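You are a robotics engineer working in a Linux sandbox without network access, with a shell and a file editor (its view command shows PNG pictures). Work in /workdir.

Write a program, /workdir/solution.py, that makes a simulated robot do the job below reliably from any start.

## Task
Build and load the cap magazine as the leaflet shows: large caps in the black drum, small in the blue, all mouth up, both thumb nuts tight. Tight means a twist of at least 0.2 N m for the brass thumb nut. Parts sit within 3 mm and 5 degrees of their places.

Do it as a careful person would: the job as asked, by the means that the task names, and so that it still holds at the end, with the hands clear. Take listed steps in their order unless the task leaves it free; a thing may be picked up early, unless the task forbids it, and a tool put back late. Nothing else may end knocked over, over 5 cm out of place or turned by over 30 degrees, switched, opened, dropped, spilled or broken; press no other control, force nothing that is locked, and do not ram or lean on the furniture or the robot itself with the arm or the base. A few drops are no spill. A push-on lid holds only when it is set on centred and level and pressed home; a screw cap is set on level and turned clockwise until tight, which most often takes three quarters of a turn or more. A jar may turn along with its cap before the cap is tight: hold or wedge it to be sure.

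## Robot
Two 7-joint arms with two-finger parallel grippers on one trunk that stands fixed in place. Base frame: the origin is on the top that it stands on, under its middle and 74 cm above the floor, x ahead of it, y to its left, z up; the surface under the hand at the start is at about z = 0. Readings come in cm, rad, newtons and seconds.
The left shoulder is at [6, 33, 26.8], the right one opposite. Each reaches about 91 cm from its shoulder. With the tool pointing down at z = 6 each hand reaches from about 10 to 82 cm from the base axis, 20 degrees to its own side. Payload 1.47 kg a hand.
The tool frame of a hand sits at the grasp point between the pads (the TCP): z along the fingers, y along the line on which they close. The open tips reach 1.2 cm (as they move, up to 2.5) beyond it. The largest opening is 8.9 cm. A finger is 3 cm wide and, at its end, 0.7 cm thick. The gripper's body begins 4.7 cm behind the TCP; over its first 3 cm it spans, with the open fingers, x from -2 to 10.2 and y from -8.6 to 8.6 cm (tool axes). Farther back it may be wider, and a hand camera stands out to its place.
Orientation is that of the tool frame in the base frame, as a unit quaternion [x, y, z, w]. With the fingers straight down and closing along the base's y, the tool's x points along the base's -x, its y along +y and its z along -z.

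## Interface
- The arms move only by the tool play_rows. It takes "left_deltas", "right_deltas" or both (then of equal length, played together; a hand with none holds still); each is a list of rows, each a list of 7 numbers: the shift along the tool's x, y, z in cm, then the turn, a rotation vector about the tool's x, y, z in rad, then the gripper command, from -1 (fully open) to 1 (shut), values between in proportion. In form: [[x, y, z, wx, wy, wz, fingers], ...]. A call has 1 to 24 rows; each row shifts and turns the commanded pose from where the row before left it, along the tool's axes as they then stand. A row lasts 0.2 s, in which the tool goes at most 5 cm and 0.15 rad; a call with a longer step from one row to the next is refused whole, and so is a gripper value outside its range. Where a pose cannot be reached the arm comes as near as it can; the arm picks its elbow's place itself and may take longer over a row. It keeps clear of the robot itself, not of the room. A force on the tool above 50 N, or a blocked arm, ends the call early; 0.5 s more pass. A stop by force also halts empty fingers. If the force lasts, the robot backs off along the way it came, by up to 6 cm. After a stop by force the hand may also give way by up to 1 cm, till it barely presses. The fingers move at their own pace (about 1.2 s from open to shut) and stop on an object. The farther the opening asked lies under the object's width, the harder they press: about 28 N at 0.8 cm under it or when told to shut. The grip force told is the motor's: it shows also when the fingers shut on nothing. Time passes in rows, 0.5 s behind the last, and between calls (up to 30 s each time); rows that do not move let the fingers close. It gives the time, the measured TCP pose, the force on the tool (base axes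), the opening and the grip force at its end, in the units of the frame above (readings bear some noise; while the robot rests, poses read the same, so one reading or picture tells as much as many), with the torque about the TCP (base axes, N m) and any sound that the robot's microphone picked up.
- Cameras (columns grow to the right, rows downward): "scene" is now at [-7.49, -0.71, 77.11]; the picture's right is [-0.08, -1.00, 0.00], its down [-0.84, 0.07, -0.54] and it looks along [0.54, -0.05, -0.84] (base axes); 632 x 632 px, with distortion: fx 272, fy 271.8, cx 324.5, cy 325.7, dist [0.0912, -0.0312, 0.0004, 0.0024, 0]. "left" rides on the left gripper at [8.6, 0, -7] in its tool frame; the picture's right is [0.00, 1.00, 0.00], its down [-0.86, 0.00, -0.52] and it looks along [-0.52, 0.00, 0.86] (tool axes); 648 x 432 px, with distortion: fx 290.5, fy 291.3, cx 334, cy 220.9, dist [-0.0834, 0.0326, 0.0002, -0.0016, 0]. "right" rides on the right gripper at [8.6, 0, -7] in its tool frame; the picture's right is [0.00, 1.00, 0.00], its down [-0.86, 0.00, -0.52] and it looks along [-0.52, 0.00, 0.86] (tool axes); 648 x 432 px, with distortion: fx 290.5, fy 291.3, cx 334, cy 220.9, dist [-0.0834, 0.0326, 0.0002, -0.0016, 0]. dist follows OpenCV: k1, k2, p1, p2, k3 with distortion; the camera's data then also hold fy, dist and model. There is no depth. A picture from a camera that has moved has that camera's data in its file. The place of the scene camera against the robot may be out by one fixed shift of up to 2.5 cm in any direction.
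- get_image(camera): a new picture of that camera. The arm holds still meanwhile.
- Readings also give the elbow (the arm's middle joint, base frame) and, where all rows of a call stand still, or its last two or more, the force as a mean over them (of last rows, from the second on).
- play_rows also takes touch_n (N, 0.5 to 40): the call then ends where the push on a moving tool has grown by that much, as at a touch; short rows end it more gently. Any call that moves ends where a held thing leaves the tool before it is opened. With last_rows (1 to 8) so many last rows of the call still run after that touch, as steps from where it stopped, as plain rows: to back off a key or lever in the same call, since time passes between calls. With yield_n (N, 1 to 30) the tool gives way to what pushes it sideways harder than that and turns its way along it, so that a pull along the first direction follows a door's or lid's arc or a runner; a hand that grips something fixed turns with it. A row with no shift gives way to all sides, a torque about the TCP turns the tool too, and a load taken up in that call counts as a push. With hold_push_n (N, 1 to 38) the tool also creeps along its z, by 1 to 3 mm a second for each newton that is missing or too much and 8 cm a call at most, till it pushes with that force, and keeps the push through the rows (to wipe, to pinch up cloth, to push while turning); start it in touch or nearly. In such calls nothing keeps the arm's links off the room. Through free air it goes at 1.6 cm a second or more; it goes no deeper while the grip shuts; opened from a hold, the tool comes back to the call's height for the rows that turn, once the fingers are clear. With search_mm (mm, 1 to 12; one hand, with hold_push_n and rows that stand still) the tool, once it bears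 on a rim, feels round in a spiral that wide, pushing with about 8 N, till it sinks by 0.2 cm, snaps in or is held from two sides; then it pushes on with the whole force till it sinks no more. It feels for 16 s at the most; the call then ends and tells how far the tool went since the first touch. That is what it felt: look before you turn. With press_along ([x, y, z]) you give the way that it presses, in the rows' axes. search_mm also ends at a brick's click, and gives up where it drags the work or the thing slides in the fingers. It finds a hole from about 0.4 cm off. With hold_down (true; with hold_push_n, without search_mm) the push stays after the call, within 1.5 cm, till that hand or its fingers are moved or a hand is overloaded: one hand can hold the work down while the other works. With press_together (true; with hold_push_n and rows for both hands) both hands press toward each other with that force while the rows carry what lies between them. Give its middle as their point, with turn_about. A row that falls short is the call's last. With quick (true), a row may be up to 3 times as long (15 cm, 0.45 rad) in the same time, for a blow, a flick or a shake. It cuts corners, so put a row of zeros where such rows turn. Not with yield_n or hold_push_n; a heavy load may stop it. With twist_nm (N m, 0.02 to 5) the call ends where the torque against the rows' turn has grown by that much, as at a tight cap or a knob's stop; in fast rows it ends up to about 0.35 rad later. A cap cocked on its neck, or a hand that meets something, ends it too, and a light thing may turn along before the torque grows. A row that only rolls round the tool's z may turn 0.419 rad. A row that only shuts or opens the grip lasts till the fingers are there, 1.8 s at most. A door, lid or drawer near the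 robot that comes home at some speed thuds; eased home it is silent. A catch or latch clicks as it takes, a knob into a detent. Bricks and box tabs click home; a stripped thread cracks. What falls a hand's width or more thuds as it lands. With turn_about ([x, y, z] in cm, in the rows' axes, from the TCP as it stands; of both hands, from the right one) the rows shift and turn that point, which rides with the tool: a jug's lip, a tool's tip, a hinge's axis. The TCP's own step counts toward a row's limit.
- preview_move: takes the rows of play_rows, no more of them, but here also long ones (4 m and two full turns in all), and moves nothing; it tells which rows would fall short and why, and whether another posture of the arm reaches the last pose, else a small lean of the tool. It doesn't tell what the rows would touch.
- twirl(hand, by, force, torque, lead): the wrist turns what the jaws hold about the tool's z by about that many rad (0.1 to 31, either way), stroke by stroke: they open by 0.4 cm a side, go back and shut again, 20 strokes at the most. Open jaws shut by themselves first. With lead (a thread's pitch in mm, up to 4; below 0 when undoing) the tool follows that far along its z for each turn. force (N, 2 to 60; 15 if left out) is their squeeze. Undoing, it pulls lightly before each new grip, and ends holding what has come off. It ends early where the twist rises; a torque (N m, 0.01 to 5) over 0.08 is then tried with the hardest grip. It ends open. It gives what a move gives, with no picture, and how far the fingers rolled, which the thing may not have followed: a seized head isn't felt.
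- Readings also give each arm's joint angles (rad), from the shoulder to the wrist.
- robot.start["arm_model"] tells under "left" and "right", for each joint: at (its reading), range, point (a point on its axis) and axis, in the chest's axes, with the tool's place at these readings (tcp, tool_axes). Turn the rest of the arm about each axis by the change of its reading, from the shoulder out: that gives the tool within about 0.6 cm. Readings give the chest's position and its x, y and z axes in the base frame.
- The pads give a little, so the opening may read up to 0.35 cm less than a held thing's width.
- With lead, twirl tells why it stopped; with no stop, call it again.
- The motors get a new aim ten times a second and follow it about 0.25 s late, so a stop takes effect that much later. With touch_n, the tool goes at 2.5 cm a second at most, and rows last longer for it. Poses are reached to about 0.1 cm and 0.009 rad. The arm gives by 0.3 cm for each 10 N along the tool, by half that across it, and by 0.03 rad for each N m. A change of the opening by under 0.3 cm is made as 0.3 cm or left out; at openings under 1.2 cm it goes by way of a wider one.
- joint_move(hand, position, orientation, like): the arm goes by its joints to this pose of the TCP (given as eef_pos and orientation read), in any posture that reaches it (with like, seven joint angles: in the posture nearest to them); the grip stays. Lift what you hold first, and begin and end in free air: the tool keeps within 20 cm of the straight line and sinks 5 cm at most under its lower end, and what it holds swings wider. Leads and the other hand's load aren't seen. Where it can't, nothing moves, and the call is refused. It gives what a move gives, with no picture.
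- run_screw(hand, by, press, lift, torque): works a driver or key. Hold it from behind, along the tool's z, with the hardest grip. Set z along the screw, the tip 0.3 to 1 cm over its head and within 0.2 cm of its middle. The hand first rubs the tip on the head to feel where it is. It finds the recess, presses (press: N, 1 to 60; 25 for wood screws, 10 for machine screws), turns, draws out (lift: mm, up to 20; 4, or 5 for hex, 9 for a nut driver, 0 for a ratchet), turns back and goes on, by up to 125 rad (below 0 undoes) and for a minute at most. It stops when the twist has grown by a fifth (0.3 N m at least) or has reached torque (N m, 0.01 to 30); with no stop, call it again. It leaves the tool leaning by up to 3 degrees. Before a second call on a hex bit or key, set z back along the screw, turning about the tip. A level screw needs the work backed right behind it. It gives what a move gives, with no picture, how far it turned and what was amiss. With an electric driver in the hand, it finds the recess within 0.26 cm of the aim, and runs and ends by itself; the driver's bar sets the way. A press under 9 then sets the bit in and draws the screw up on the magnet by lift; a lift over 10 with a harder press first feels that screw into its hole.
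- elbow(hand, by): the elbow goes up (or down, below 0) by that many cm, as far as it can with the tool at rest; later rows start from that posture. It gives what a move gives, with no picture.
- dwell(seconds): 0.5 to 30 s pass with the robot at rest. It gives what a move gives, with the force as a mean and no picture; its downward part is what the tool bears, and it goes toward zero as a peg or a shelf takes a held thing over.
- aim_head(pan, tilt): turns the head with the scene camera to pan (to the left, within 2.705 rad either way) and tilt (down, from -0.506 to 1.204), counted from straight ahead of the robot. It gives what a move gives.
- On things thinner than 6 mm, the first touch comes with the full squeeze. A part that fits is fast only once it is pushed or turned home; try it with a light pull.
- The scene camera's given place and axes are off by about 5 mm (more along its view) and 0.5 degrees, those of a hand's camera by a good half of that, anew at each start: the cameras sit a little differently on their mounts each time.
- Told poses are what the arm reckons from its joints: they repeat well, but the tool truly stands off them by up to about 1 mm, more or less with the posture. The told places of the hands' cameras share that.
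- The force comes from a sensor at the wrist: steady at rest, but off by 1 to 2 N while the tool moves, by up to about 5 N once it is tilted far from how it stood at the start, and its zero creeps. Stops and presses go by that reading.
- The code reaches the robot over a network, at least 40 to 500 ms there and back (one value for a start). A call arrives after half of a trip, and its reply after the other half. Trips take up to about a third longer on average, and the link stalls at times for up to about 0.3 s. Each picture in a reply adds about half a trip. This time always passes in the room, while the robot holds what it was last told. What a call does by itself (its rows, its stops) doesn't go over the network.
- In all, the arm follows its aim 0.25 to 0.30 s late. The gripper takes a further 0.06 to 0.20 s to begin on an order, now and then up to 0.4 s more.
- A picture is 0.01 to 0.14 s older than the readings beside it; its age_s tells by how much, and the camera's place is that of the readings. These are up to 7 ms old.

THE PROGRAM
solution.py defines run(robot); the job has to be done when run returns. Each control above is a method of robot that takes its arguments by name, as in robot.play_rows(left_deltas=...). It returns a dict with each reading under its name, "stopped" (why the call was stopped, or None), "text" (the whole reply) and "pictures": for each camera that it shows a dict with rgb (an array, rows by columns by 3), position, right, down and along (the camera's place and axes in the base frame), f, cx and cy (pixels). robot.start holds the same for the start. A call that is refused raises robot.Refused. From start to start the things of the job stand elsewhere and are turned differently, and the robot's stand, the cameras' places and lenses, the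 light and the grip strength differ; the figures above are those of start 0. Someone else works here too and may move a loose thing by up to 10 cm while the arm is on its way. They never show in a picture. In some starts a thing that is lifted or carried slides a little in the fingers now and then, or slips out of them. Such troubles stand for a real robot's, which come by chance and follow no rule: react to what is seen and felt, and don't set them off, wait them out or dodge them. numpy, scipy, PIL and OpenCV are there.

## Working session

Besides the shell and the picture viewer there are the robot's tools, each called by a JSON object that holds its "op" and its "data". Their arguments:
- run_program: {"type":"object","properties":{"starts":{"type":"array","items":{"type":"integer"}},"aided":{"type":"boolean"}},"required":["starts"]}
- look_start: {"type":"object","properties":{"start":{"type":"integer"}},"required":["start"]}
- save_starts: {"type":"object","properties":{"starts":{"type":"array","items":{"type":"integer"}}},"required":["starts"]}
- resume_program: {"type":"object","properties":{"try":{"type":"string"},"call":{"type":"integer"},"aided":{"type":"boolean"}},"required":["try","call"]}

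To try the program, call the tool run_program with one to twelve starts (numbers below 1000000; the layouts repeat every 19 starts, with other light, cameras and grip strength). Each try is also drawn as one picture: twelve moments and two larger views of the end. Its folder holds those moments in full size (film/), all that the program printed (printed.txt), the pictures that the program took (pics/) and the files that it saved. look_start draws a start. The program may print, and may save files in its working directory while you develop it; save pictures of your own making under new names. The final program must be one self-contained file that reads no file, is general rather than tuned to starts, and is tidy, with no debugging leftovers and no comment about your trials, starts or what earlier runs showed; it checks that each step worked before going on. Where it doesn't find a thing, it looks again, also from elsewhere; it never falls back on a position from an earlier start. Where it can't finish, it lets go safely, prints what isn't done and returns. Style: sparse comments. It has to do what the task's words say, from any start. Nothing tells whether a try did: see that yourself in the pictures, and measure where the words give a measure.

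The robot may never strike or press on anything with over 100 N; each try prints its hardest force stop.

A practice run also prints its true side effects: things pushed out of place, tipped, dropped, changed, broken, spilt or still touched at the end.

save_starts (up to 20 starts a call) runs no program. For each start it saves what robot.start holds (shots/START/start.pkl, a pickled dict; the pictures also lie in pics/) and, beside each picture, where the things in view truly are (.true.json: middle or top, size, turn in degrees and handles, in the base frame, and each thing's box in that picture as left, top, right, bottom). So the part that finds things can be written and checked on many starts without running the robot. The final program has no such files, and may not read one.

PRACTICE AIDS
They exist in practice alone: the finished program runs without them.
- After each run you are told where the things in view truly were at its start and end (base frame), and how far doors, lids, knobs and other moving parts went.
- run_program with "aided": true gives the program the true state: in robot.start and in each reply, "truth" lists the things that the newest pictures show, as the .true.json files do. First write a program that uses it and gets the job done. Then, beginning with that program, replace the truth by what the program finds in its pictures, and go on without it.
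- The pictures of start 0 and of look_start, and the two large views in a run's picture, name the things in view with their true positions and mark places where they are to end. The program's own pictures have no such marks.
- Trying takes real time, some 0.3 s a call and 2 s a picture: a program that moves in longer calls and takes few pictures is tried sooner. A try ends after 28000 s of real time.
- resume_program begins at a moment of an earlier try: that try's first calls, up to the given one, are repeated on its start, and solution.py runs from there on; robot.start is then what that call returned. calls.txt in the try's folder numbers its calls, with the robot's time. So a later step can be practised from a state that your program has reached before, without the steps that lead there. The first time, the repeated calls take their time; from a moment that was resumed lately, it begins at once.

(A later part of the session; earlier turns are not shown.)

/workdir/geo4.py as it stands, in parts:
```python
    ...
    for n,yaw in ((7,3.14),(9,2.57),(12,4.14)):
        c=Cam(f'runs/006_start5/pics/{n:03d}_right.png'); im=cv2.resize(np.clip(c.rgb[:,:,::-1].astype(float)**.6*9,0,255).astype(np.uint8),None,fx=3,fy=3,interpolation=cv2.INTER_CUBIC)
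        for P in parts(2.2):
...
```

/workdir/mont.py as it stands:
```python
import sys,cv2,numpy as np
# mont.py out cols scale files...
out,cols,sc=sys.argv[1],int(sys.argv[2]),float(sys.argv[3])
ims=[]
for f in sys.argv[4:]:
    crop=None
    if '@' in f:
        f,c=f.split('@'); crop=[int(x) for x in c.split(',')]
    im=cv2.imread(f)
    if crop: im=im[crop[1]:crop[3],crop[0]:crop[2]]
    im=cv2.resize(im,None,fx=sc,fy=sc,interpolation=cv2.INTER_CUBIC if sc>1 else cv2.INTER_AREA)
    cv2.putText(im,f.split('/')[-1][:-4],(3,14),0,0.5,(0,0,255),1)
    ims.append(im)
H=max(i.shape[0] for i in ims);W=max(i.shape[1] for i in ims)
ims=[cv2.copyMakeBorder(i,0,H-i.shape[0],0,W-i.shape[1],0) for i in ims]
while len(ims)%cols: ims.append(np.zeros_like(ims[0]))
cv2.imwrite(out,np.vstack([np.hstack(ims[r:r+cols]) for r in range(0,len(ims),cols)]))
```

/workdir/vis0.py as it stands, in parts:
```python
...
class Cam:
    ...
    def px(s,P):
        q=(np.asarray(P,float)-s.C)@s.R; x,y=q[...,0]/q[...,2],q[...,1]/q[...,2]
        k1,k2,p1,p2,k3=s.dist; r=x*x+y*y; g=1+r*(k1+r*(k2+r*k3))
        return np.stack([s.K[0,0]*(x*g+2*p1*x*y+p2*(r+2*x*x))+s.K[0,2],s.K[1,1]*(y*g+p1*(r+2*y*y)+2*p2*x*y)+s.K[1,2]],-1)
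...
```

View /workdir/tmp/a.png

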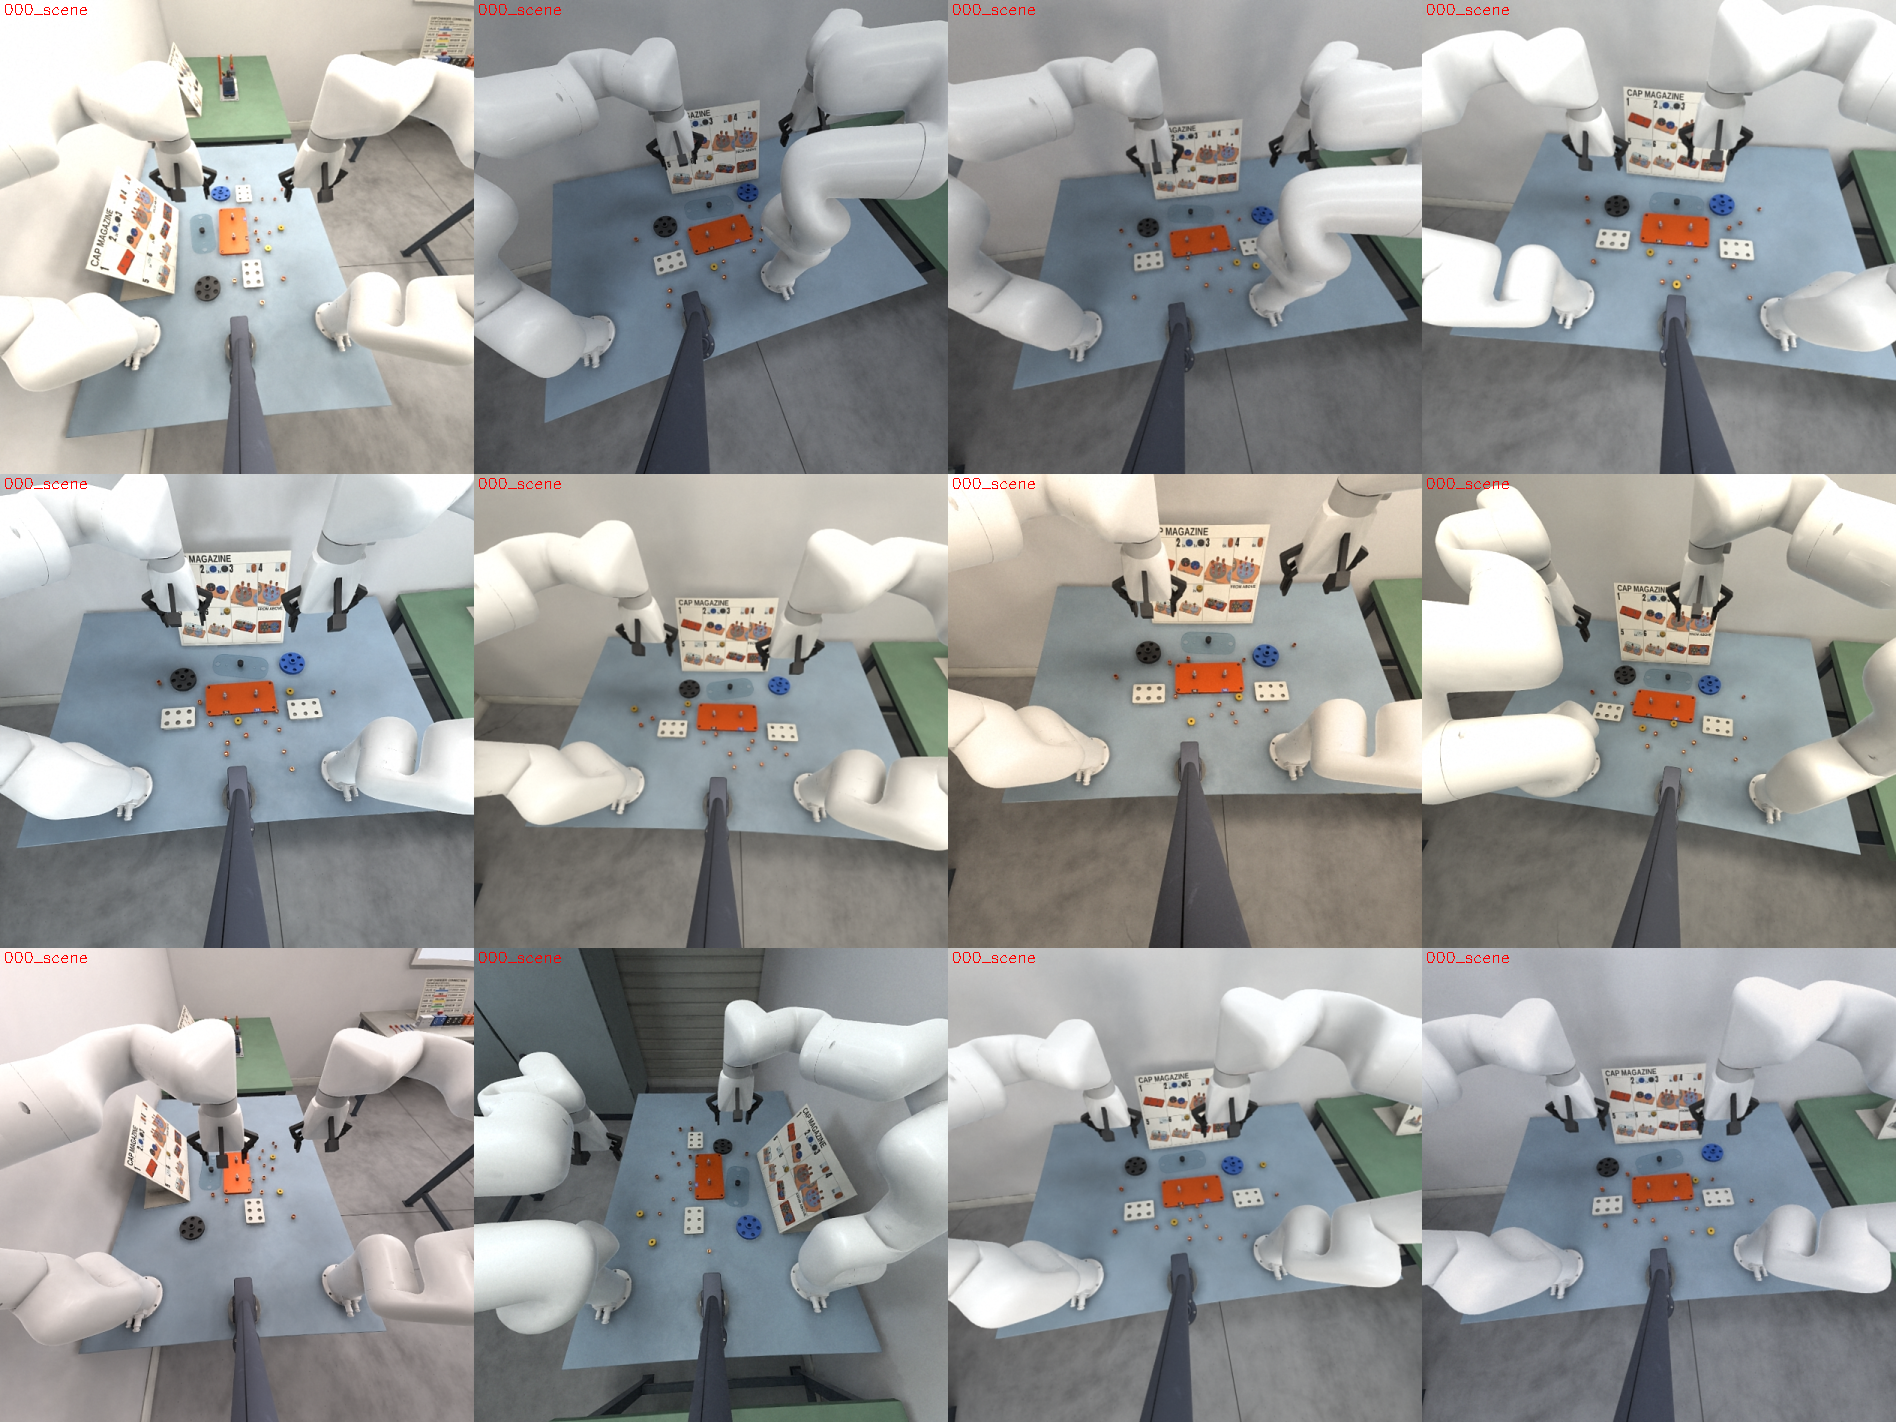

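View /workdir/tmp/b.png

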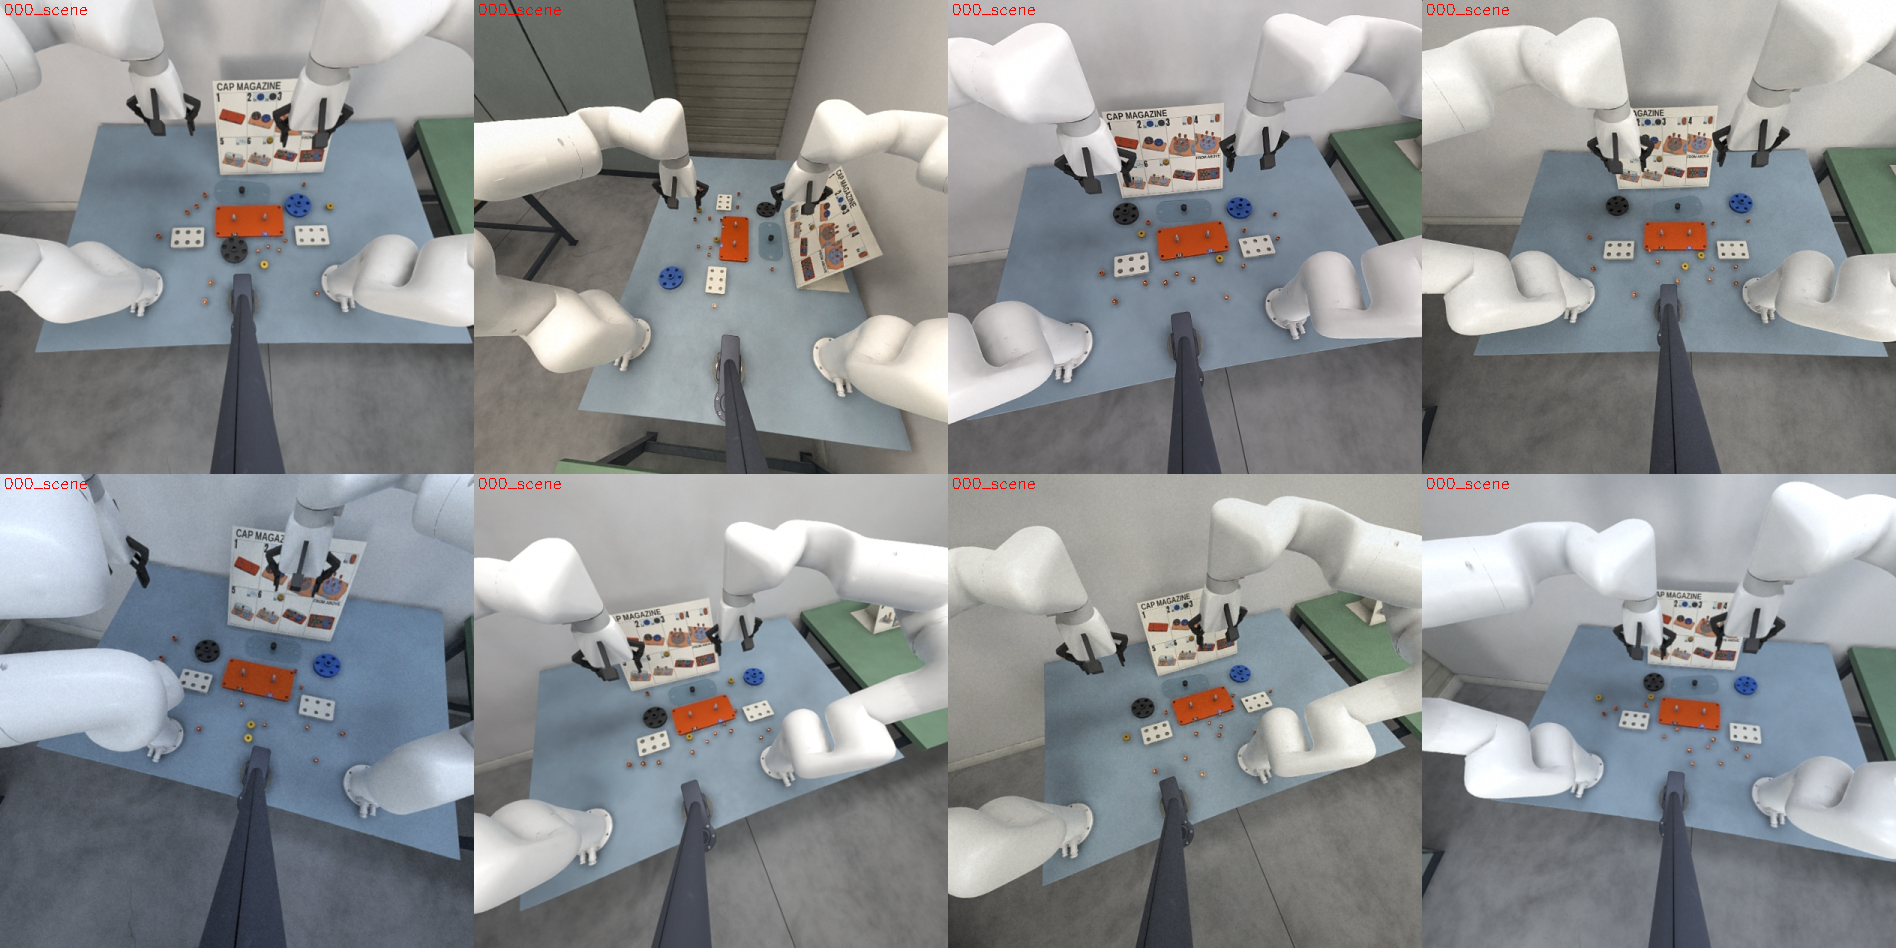

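```bash
cd /workdir && ls runs/006_start5/pics/*.png | wc -l; ls runs/006_start5/pics/*.png | tr '\n' ' ' | sed 's#runs/006_start5/pics/##g'; P=runs/006_start5/pics; python mont.py tmp/a.png 3 1 $P/007_right.png $P/024_*.png $P/029_*.png $P/046_*.png $P/051_*.png $P/057_*.png $P/090_*.png $P/095_*.png $P/101_*.png; python mont.py tmp/b.png 3 1 $P/113_*.png $P/117_*.png $P/123_*.png $P/128_*.png $P/133_*.png $P/138_*.png $P/143_*.png $P/074_*.png
```

```text
35
000_left.png 000_right.png 000_scene.png 007_right.png 009_right.png 012_right.png 017_left.png 019_left.png 024_left.png 029_left.png 035_left.png 040_left.png 046_left.png 051_left.png 057_left.png 061_left.png 069_right.png 074_right.png 079_right.png 084_right.png 090_right.png 095_right.png 101_right.png 105_right.png 113_left.png 117_left.png 123_left.png 128_left.png 133_left.png 138_left.png 143_left.png 148_left.png 151_left.png 154_left.png 156_left.png 
```

View /workdir/tmp/a.png

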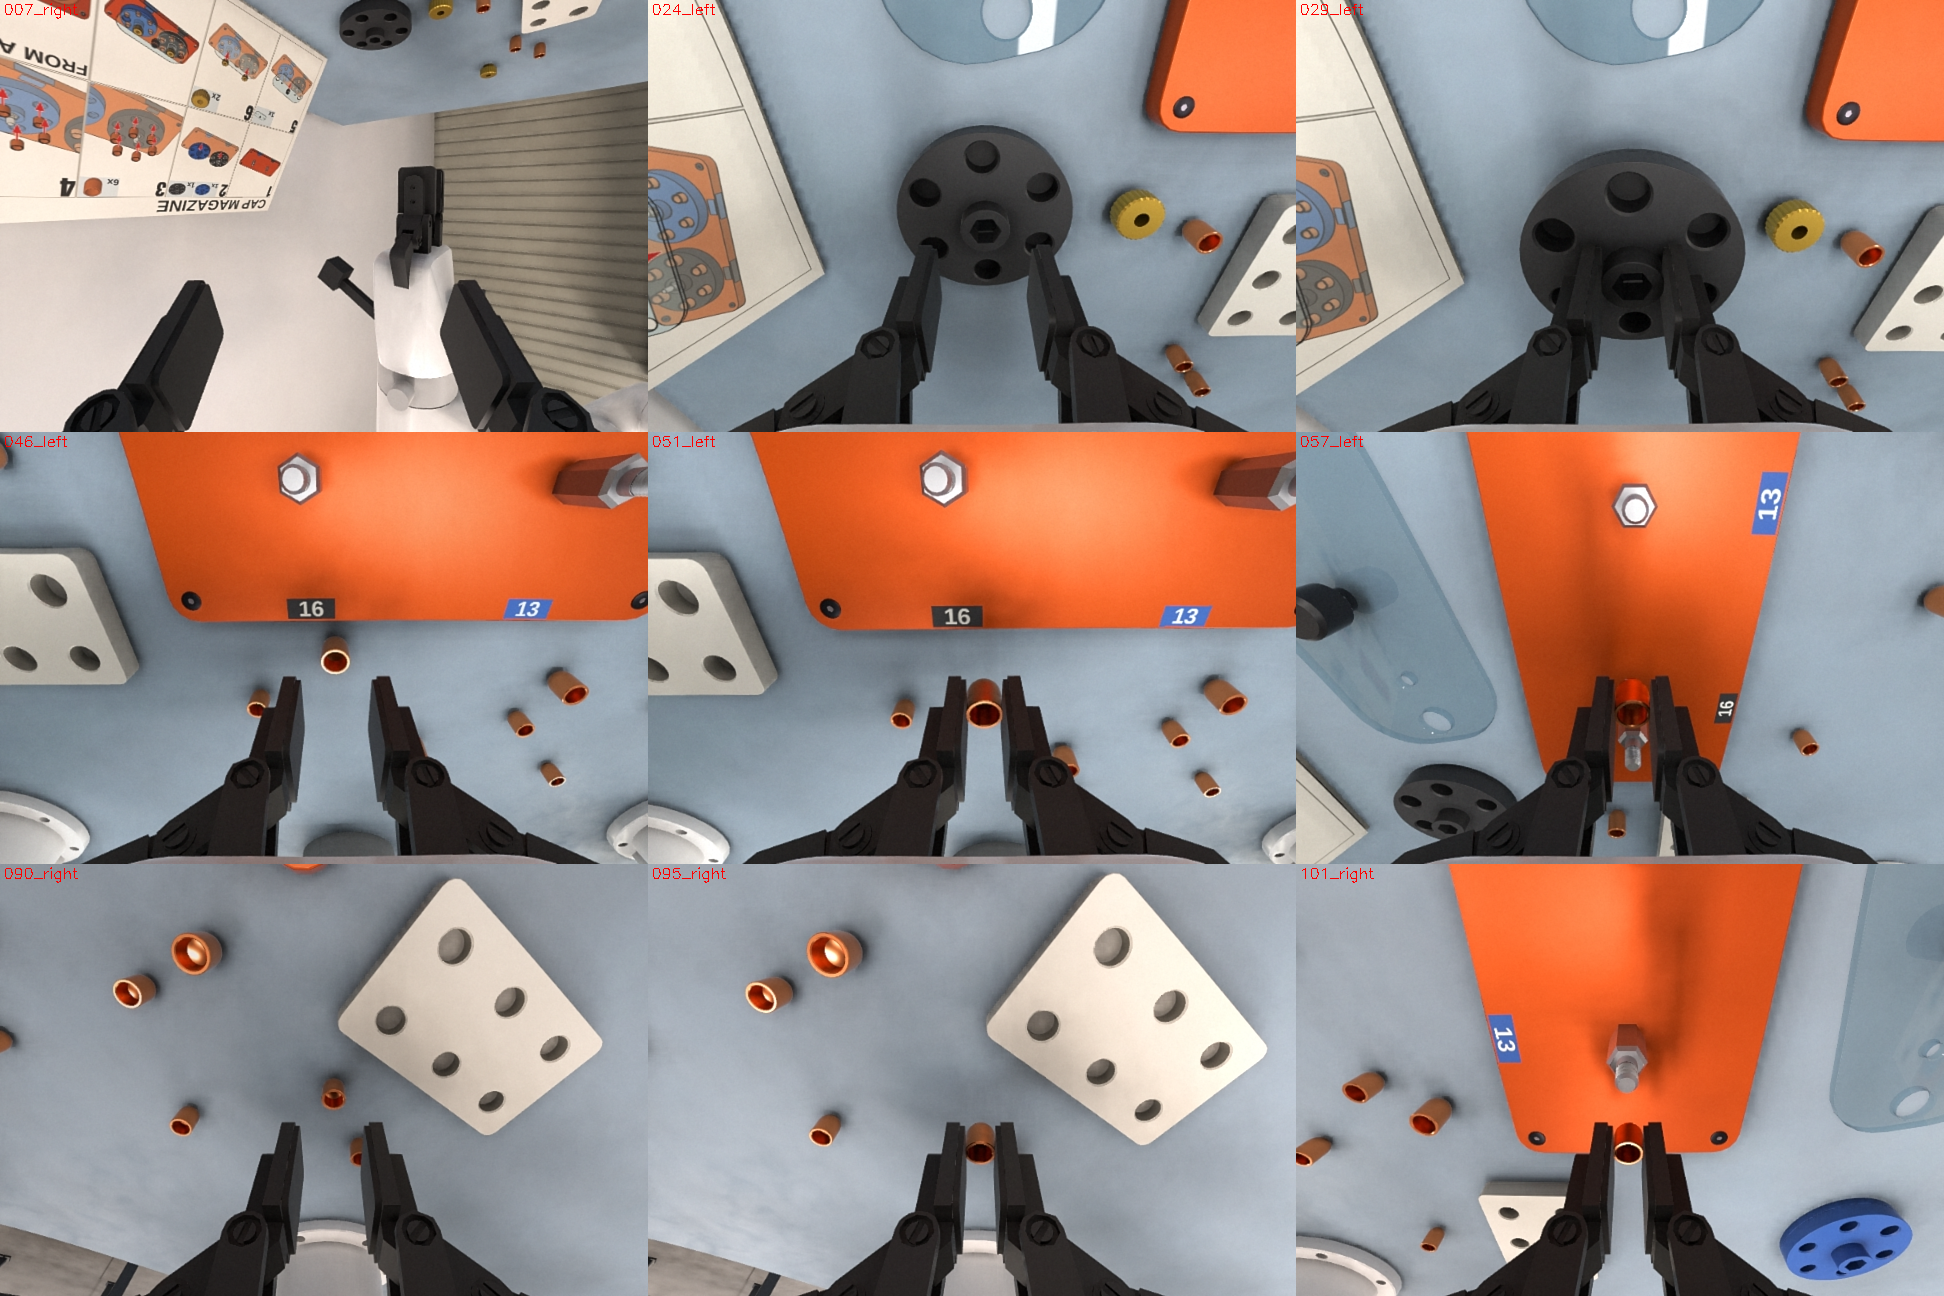

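View /workdir/tmp/b.png

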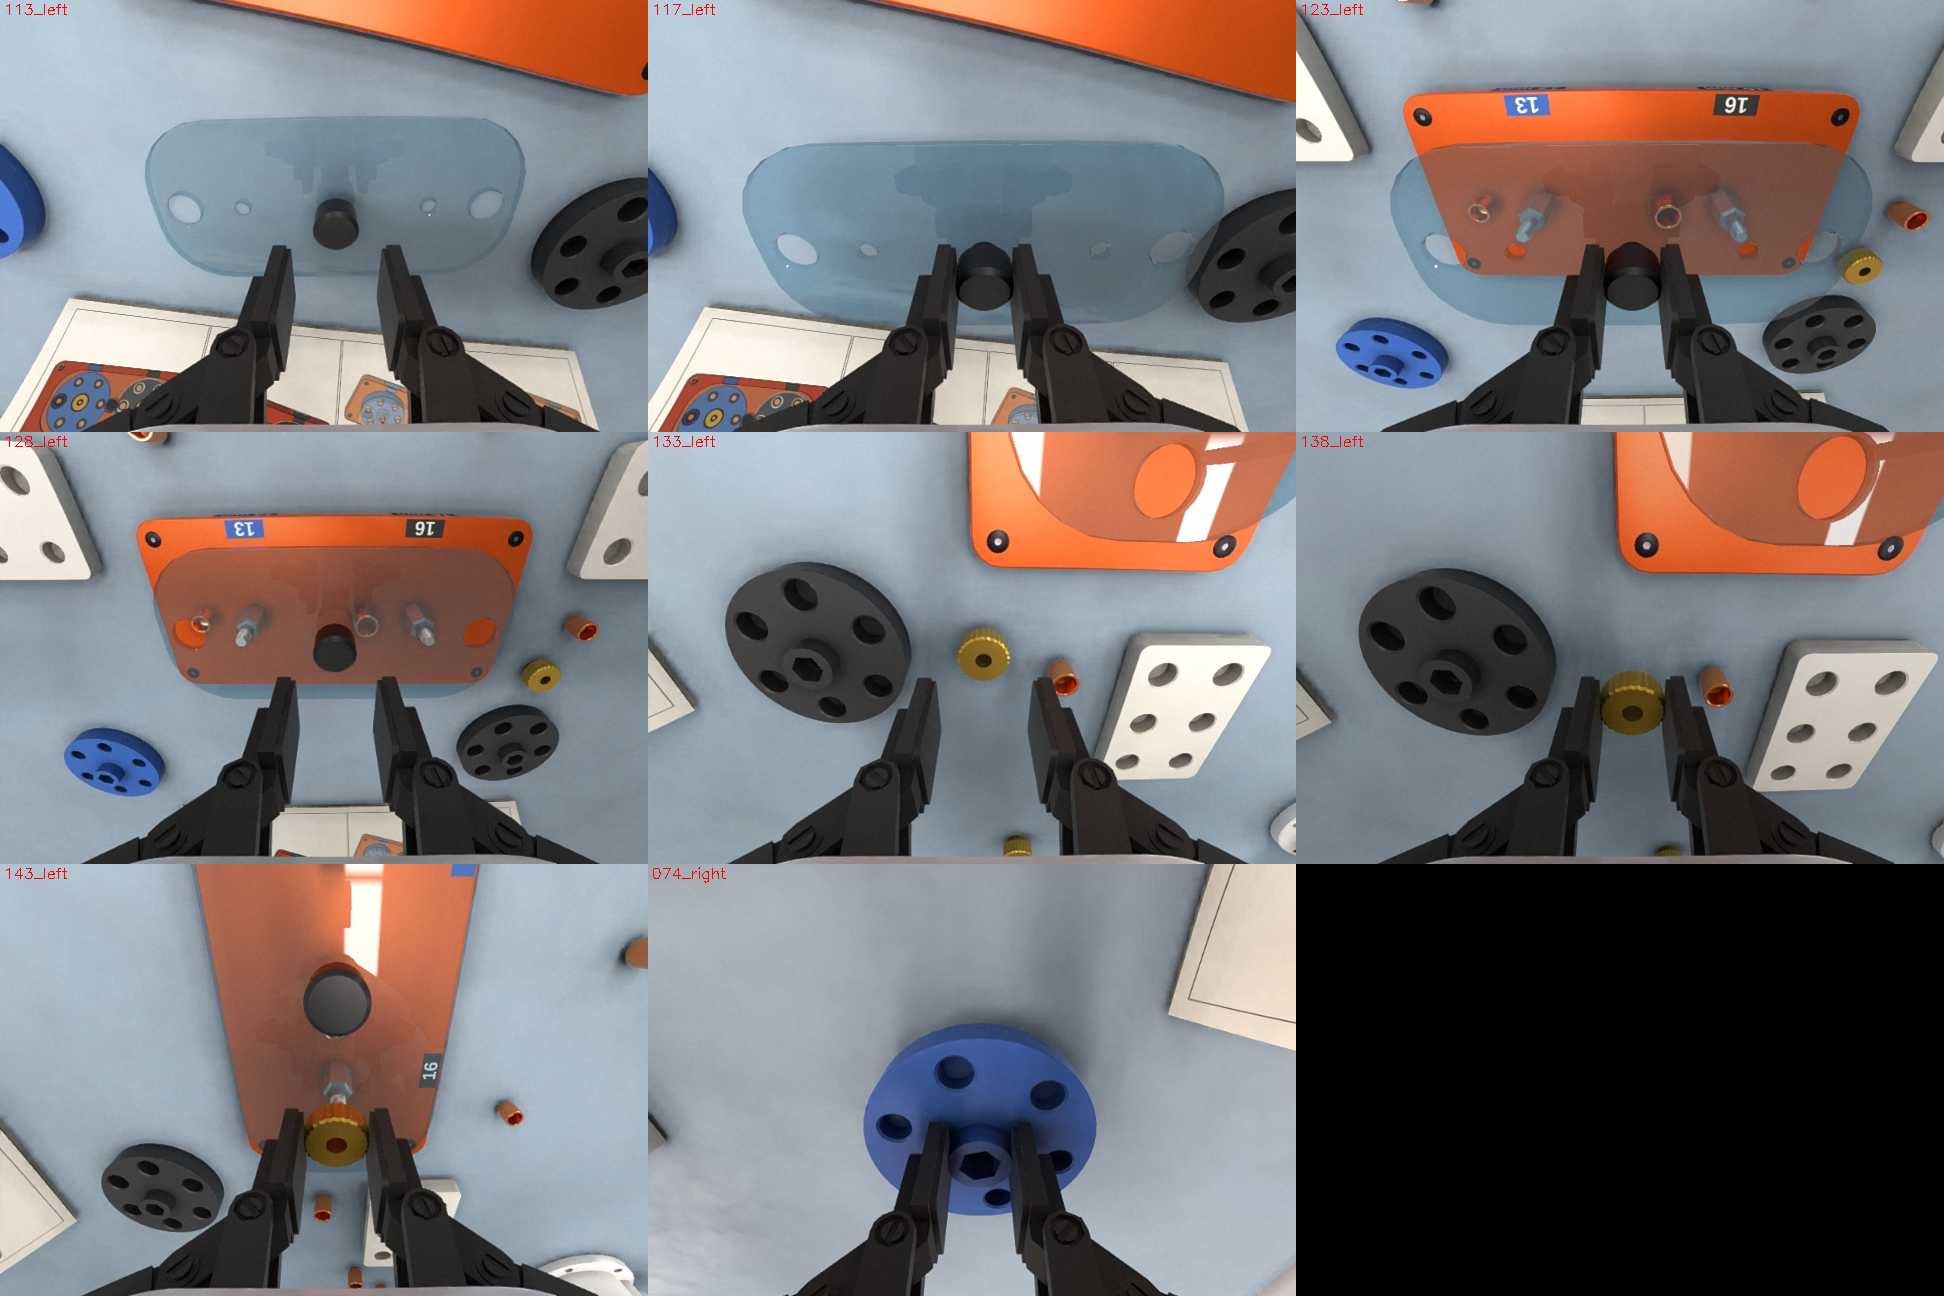

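```bash
cd /workdir
python - <<'E'
import pickle,json,numpy as np,glob
s=pickle.load(open('shots/0/start.pkl','rb'))
for h in ('left','right'):
    m=s['arm_model'][h]
    print(h,{k:(v if k!='joints' else '') for k,v in m.items()} if isinstance(m,dict) else m)
    for j in m['joints']: print('  ',j)
print(s.keys())
names=set()
for f in glob.glob('shots/*/pics/*.true.json'):
    for t in json.load(open(f))['things']: names.add(t['name'])
print(names)
E
python mont.py tmp/a.png 4 0.75 $(for i in 0 1 2 7 9 13 16 18; do echo shots/$i/pics/000_left.png shots/$i/pics/000_right.png; done)
```

```text
left {'at': [0.78784, -0.35029, -0.16162, 2.07223, -0.05603, 1.41564, -2.49687], 'range': [[-3.05433, 3.05433], [-2.02458, 2.05949], [-3.05433, 3.05433], [-0.05236, 3.15905], [-3.05433, 3.05433], [-1.65806, 3.10669], [-3.05433, 3.05433]], 'point': [[6.0, 33.0, 0.0], [6.0, 33.0, 0.0], [-1.09, 40.13, 27.52], [2.94, 37.27, 29.3], [31.2, 16.57, 31.66], [31.2, 16.57, 31.66], [37.28, 12.0, 21.96]], 'axis': [[0.0, 0.0, -1.0], [0.7088, 0.7054, 0.0], [0.2421, -0.2433, -0.9393], [0.593, 0.8033, -0.0552], [-0.7898, 0.5936, 0.1545], [0.6009, 0.7994, 0.0001], [0.0, -0.0001, 1.0]], 'slides': [False, False, False, False, False, False, False], 'tcp': [37.28, 12.0, 6.98], 'tool_axes': [[-1.0, -0.0001, 0.0], [-0.0001, 1.0, 0.0001], [0.0, 0.0001, -1.0]]}Traceback (most recent call last):
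  File "<stdin>", line 6, in <module>
KeyError: 'joints'
```

View /workdir/tmp/a.png

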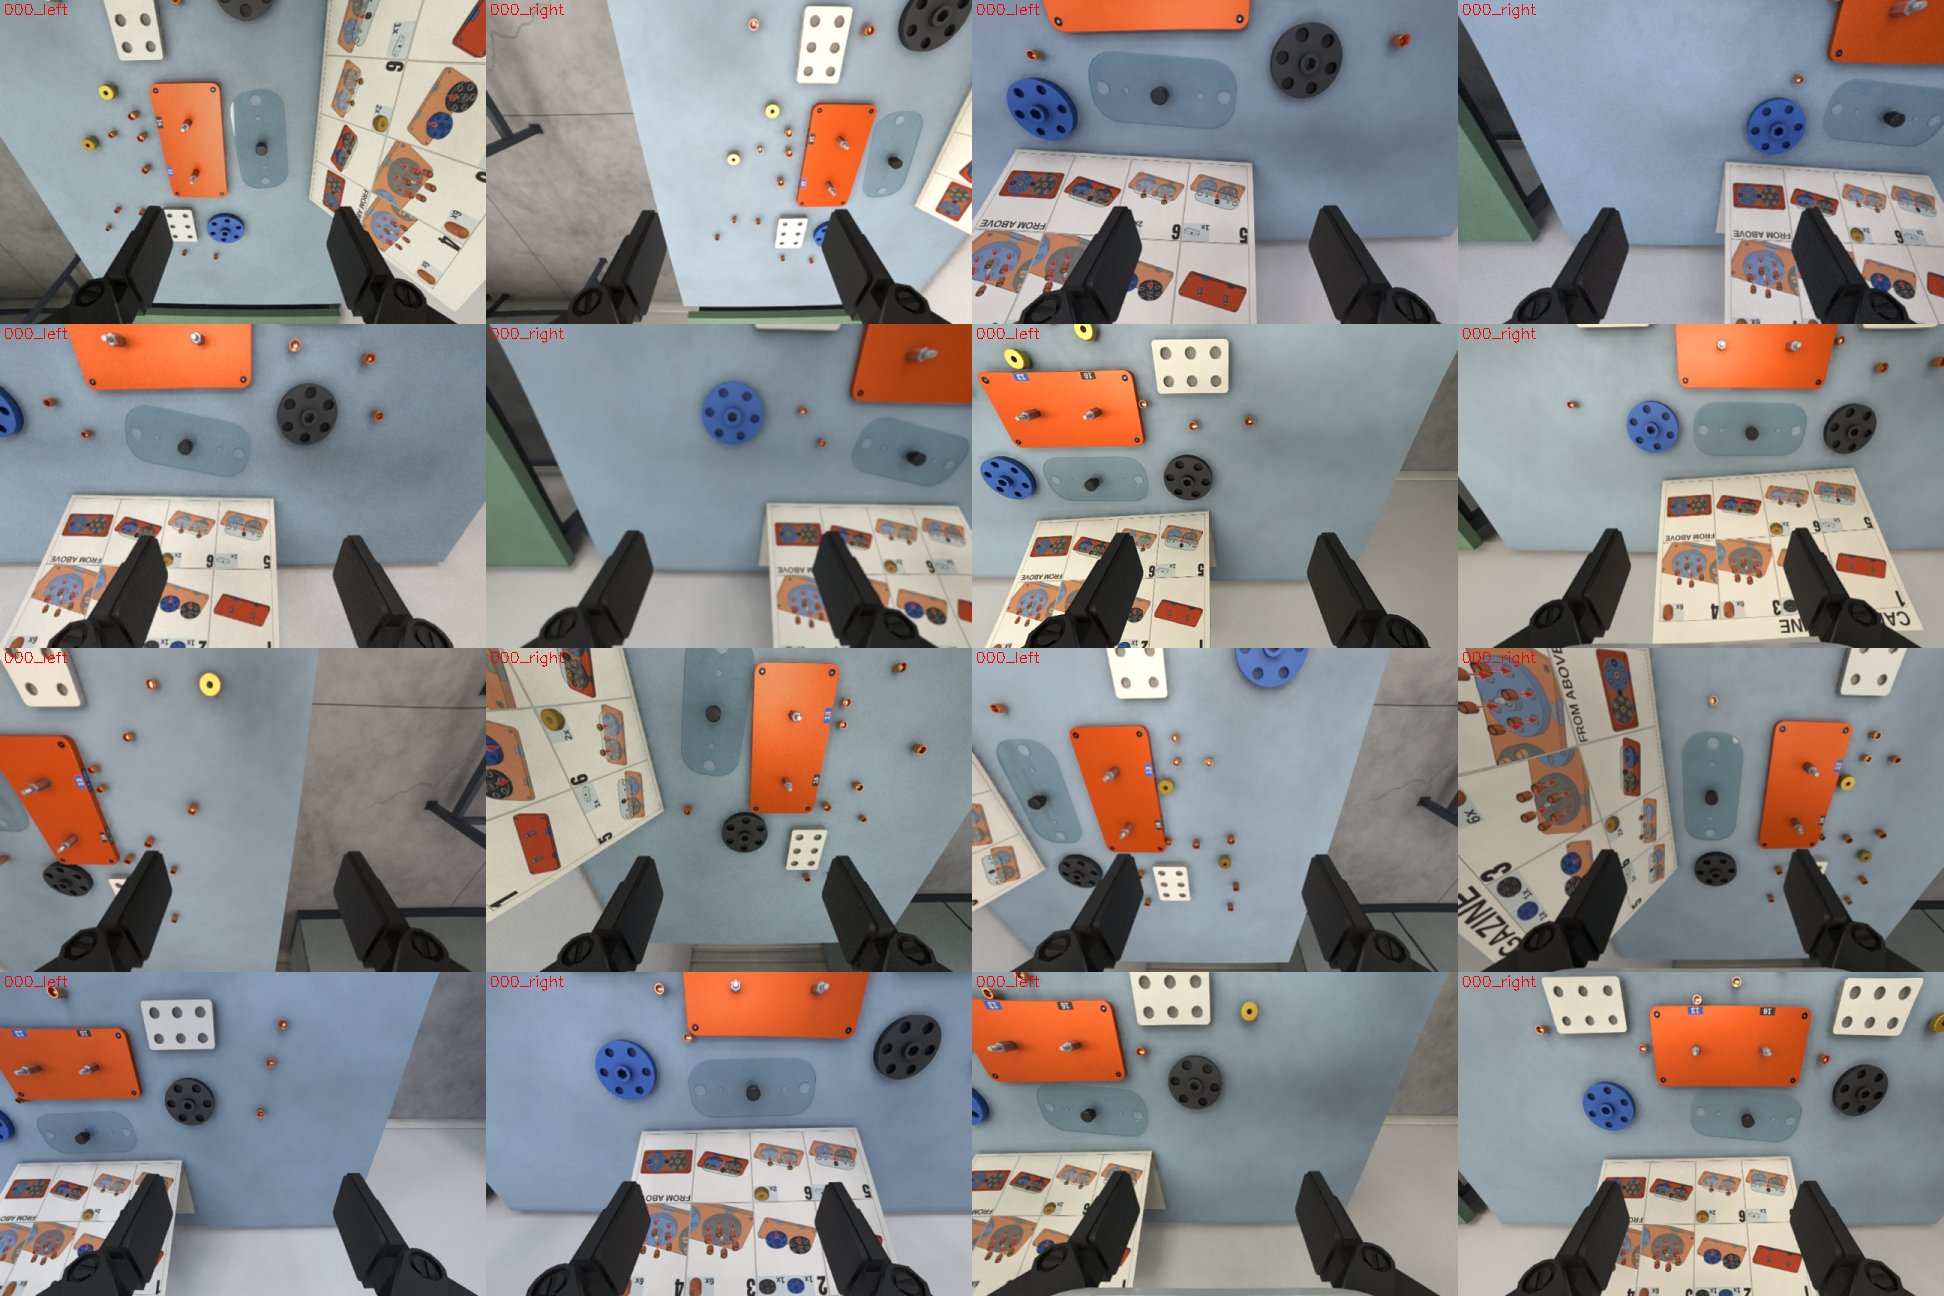

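```bash
cd /workdir && python - <<'E'
from vis0 import *
import collections
st=collections.defaultdict(list); ex={}
for f in sorted(glob.glob('shots/*/pics/000_*.png')):
    T=json.load(open(f[:-4]+'.true.json'))['things']
    for t in T: ex.setdefault(t['name'],[]).append((f,t))
    if 'scene' in f: continue
    c=Cam(f); im=np.log(cv2.GaussianBlur(c.rgb.astype(np.float32),(0,0),.7)+4)
    w=im[...,0]-im[...,2]
    m=(w<-.08)&(w>-.65)&(im[...,1]>np.log(70))
    tab=np.median(im[m],0); l=im-tab
    st['table'].append(np.r_[np.exp(tab),tab[0]-tab[2],np.percentile((l[...,0]-l[...,2])[m],[2,98]),np.percentile(l[...,1][m],[2,98])])
    for t in T:
        if 'box' not in t: continue
        p=np.array(t['centre']); r={'black drum':2.3,'blue drum':2.3,'clear cover':3.5,'brass thumb nut':.9}.get(t['name'],.4)
        a=np.linspace(0,6.28,24); uv=c.px(p+np.c_[r*np.cos(a),r*np.sin(a),0*a]).round().astype(int)
        if uv.min()<0 or uv[:,0].max()>640 or uv[:,1].max()>260: continue
        v=l[uv[:,1],uv[:,0]]; st[t['name']].append(np.r_[np.median(v,0),np.median(v[:,0]-v[:,2]),np.median((v[:,0]-v[:,1])/(v[:,0]-v[:,2]+1e-3))])
np.set_printoptions(precision=2,suppress=True,linewidth=150)
for k,v in st.items():
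    v=np.array(v); print(k,len(v)); print(np.percentile(v,[0,5,50,95,100],axis=0))
for k,v in ex.items():
    if k not in('black drum','blue drum','large weld cap','small weld cap','brass thumb nut','clear cover'):
        print(k,len(v)); [print('  ',f[6:8],t) for f,t in v[:6]]
E
```

```text
table 46
[[116.88 129.59 135.49  -0.3   -0.19   0.02  -0.65   0.06]
 [121.61 137.23 145.23  -0.29  -0.11   0.02  -0.56   0.07]
 [145.46 160.37 171.41  -0.18  -0.08   0.04  -0.33   0.12]
 [172.22 185.49 198.64  -0.1   -0.06   0.2   -0.24   0.23]
 [189.57 203.25 212.11  -0.1   -0.03   0.22  -0.22   0.32]]
large weld cap 110
[[-0.43 -1.58 -2.45  0.36  0.48]
 [-0.21 -0.99 -1.67  0.53  0.52]
 [-0.   -0.55 -0.95  0.96  0.55]
 [ 0.33 -0.06 -0.28  1.55  0.62]
 [ 0.57  0.36  0.15  2.08  0.65]]
small weld cap 79
[[-0.28 -0.92 -1.42  0.21  0.51]
 [-0.2  -0.68 -1.1   0.42  0.53]
 [ 0.   -0.42 -0.71  0.77  0.57]
 [ 0.3   0.03 -0.23  1.1   0.65]
 [ 0.54  0.1  -0.08  1.62  0.7 ]]
clear cover 43
[[-0.38 -0.31 -0.29 -0.11  0.65]
 [-0.3  -0.25 -0.24 -0.1   0.7 ]
 [-0.23 -0.17 -0.15 -0.07  0.79]
 [-0.06 -0.02 -0.01 -0.05  0.86]
 [-0.03  0.01  0.02 -0.03  0.87]]
brass thumb nut 26
[[-0.38 -0.58 -1.37  0.47  0.16]
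 [-0.15 -0.44 -1.34  0.56  0.17]
 [ 0.22 -0.07 -0.91  1.18  0.25]
 [ 0.54  0.39 -0.19  1.31  0.26]
 [ 0.56  0.42 -0.12  1.33  0.28]]
black drum 32
[[-1.24 -1.34 -1.41  0.13  0.57]
 [-1.19 -1.3  -1.37  0.15  0.58]
 [-0.9  -1.01 -1.08  0.17  0.63]
 [-0.69 -0.82 -0.88  0.21  0.66]
 [-0.68 -0.79 -0.88  0.22  0.66]]
blue drum 27
[[-0.97 -0.67 -0.19 -0.83  0.34]
 [-0.88 -0.58 -0.13 -0.82  0.35]
 [-0.78 -0.47 -0.01 -0.77  0.39]
 [-0.57 -0.32  0.12 -0.65  0.42]
 [-0.54 -0.28  0.16 -0.62  0.43]]
large cap holder 8
[[0.4  0.29 0.17 0.21 0.48]
 [0.42 0.3  0.18 0.22 0.48]
 [0.51 0.39 0.26 0.26 0.49]
 [0.63 0.5  0.37 0.26 0.51]
 [0.63 0.5  0.38 0.26 0.52]]
small cap holder 2
[[0.42 0.32 0.21 0.21 0.48]
 [0.42 0.32 0.21 0.22 0.48]
 [0.47 0.35 0.24 0.23 0.49]
 [0.51 0.38 0.26 0.24 0.51]
 [0.51 0.39 0.27 0.25 0.51]]
leaflet 9
   1/ {'name': 'leaflet', 'centre': [64.9, -25.0, 13.3], 'size': [42.0, 19.3, 26.5], 'yaw': -94.0, 'tilt': 0, 'foot_top_z': [0.0, 26.5], 'box': [-9, 197, 383, 452]}
   1/ {'name': 'leaflet', 'centre': [64.9, -25.0, 13.3], 'size': [42.0, 19.3, 26.5], 'yaw': -94.0, 'tilt': 0, 'foot_top_z': [0.0, 26.5], 'box': [343, 216, 673, 450]}
   1/ {'name': 'leaflet', 'centre': [64.9, -25.0, 13.3], 'size': [42.0, 19.3, 26.5], 'yaw': -94.0, 'tilt': 0, 'foot_top_z': [0.0, 26.5], 'box': [238, 133, 381, 259]}
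   18 {'name': 'leaflet', 'centre': [67.7, -29.1, 13.3], 'size': [42.0, 19.3, 26.5], 'yaw': -89.0, 'tilt': 0, 'foot_top_z': [0.0, 26.5], 'box': [-9, 238, 261, 448]}
   18 {'name': 'leaflet', 'centre': [67.7, -29.1, 13.3], 'size': [42.0, 19.3, 26.5], 'yaw': -89.0, 'tilt': 0, 'foot_top_z': [0.0, 26.5], 'box': [167, 245, 485, 447]}
   18 {'name': 'leaflet', 'centre': [67.7, -29.1, 13.3], 'size': [42.0, 19.3, 26.5], 'yaw': -89.0, 'tilt': 0, 'foot_top_z': [0.0, 26.5], 'box': [252, 151, 387, 269]}
large cap holder 21
   1/ {'name': 'large cap holder', 'centre': [23.5, 4.5, 0.8], 'size': [11.6, 7.6, 1.6], 'yaw': -90.0, 'tilt': 0, 'foot_top_z': [0.0, 1.6]}
   1/ {'name': 'large cap holder', 'centre': [23.5, 4.5, 0.8], 'size': [11.6, 7.6, 1.6], 'yaw': -90.0, 'tilt': 0, 'foot_top_z': [0.0, 1.6]}
   1/ {'name': 'large cap holder', 'centre': [23.5, 4.5, 0.8], 'size': [11.6, 7.6, 1.6], 'yaw': -90.0, 'tilt': 0, 'foot_top_z': [0.0, 1.6], 'box': [239, 332, 285, 368]}
   10 {'name': 'large cap holder', 'centre': [28.5, 14.5, 0.8], 'size': [11.6, 7.6, 1.6], 'yaw': -90.0, 'tilt': 0, 'foot_top_z': [0.0, 1.6], 'box': [270, -6, 395, 16]}
   10 {'name': 'large cap holder', 'centre': [28.5, 14.5, 0.8], 'size': [11.6, 7.6, 1.6], 'yaw': -90.0, 'tilt': 0, 'foot_top_z': [0.0, 1.6], 'box': [516, 31, 637, 101]}
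   10 {'name': 'large cap holder', 'centre': [28.5, 14.5, 0.8], 'size': [11.6, 7.6, 1.6], 'yaw': -90.0, 'tilt': 0, 'foot_top_z': [0.0, 1.6], 'box': [235, 336, 275, 365]}
small cap holder 9
   10 {'name': 'small cap holder', 'centre': [28.5, -30.5, 0.7], 'size': [11.6, 7.6, 1.4], 'yaw': -90.0, 'tilt': 0, 'foot_top_z': [0.0, 1.4]}
   10 {'name': 'small cap holder', 'centre': [28.5, -30.5, 0.7], 'size': [11.6, 7.6, 1.4], 'yaw': -90.0, 'tilt': 0, 'foot_top_z': [0.0, 1.4], 'box': [167, 28, 272, 97]}
   10 {'name': 'small cap holder', 'centre': [28.5, -30.5, 0.7], 'size': [11.6, 7.6, 1.4], 'yaw': -90.0, 'tilt': 0, 'foot_top_z': [0.0, 1.4], 'box': [379, 320, 421, 347]}
   2/ {'name': 'small cap holder', 'centre': [28.5, -35.5, 0.7], 'size': [11.6, 7.6, 1.4], 'yaw': -90.0, 'tilt': 0, 'foot_top_z': [0.0, 1.4]}
   2/ {'name': 'small cap holder', 'centre': [28.5, -35.5, 0.7], 'size': [11.6, 7.6, 1.4], 'yaw': -90.0, 'tilt': 0, 'foot_top_z': [0.0, 1.4], 'box': [357, -6, 473, 9]}
   2/ {'name': 'small cap holder', 'centre': [28.5, -35.5, 0.7], 'size': [11.6, 7.6, 1.4], 'yaw': -90.0, 'tilt': 0, 'foot_top_z': [0.0, 1.4], 'box': [387, 317, 413, 342]}
```

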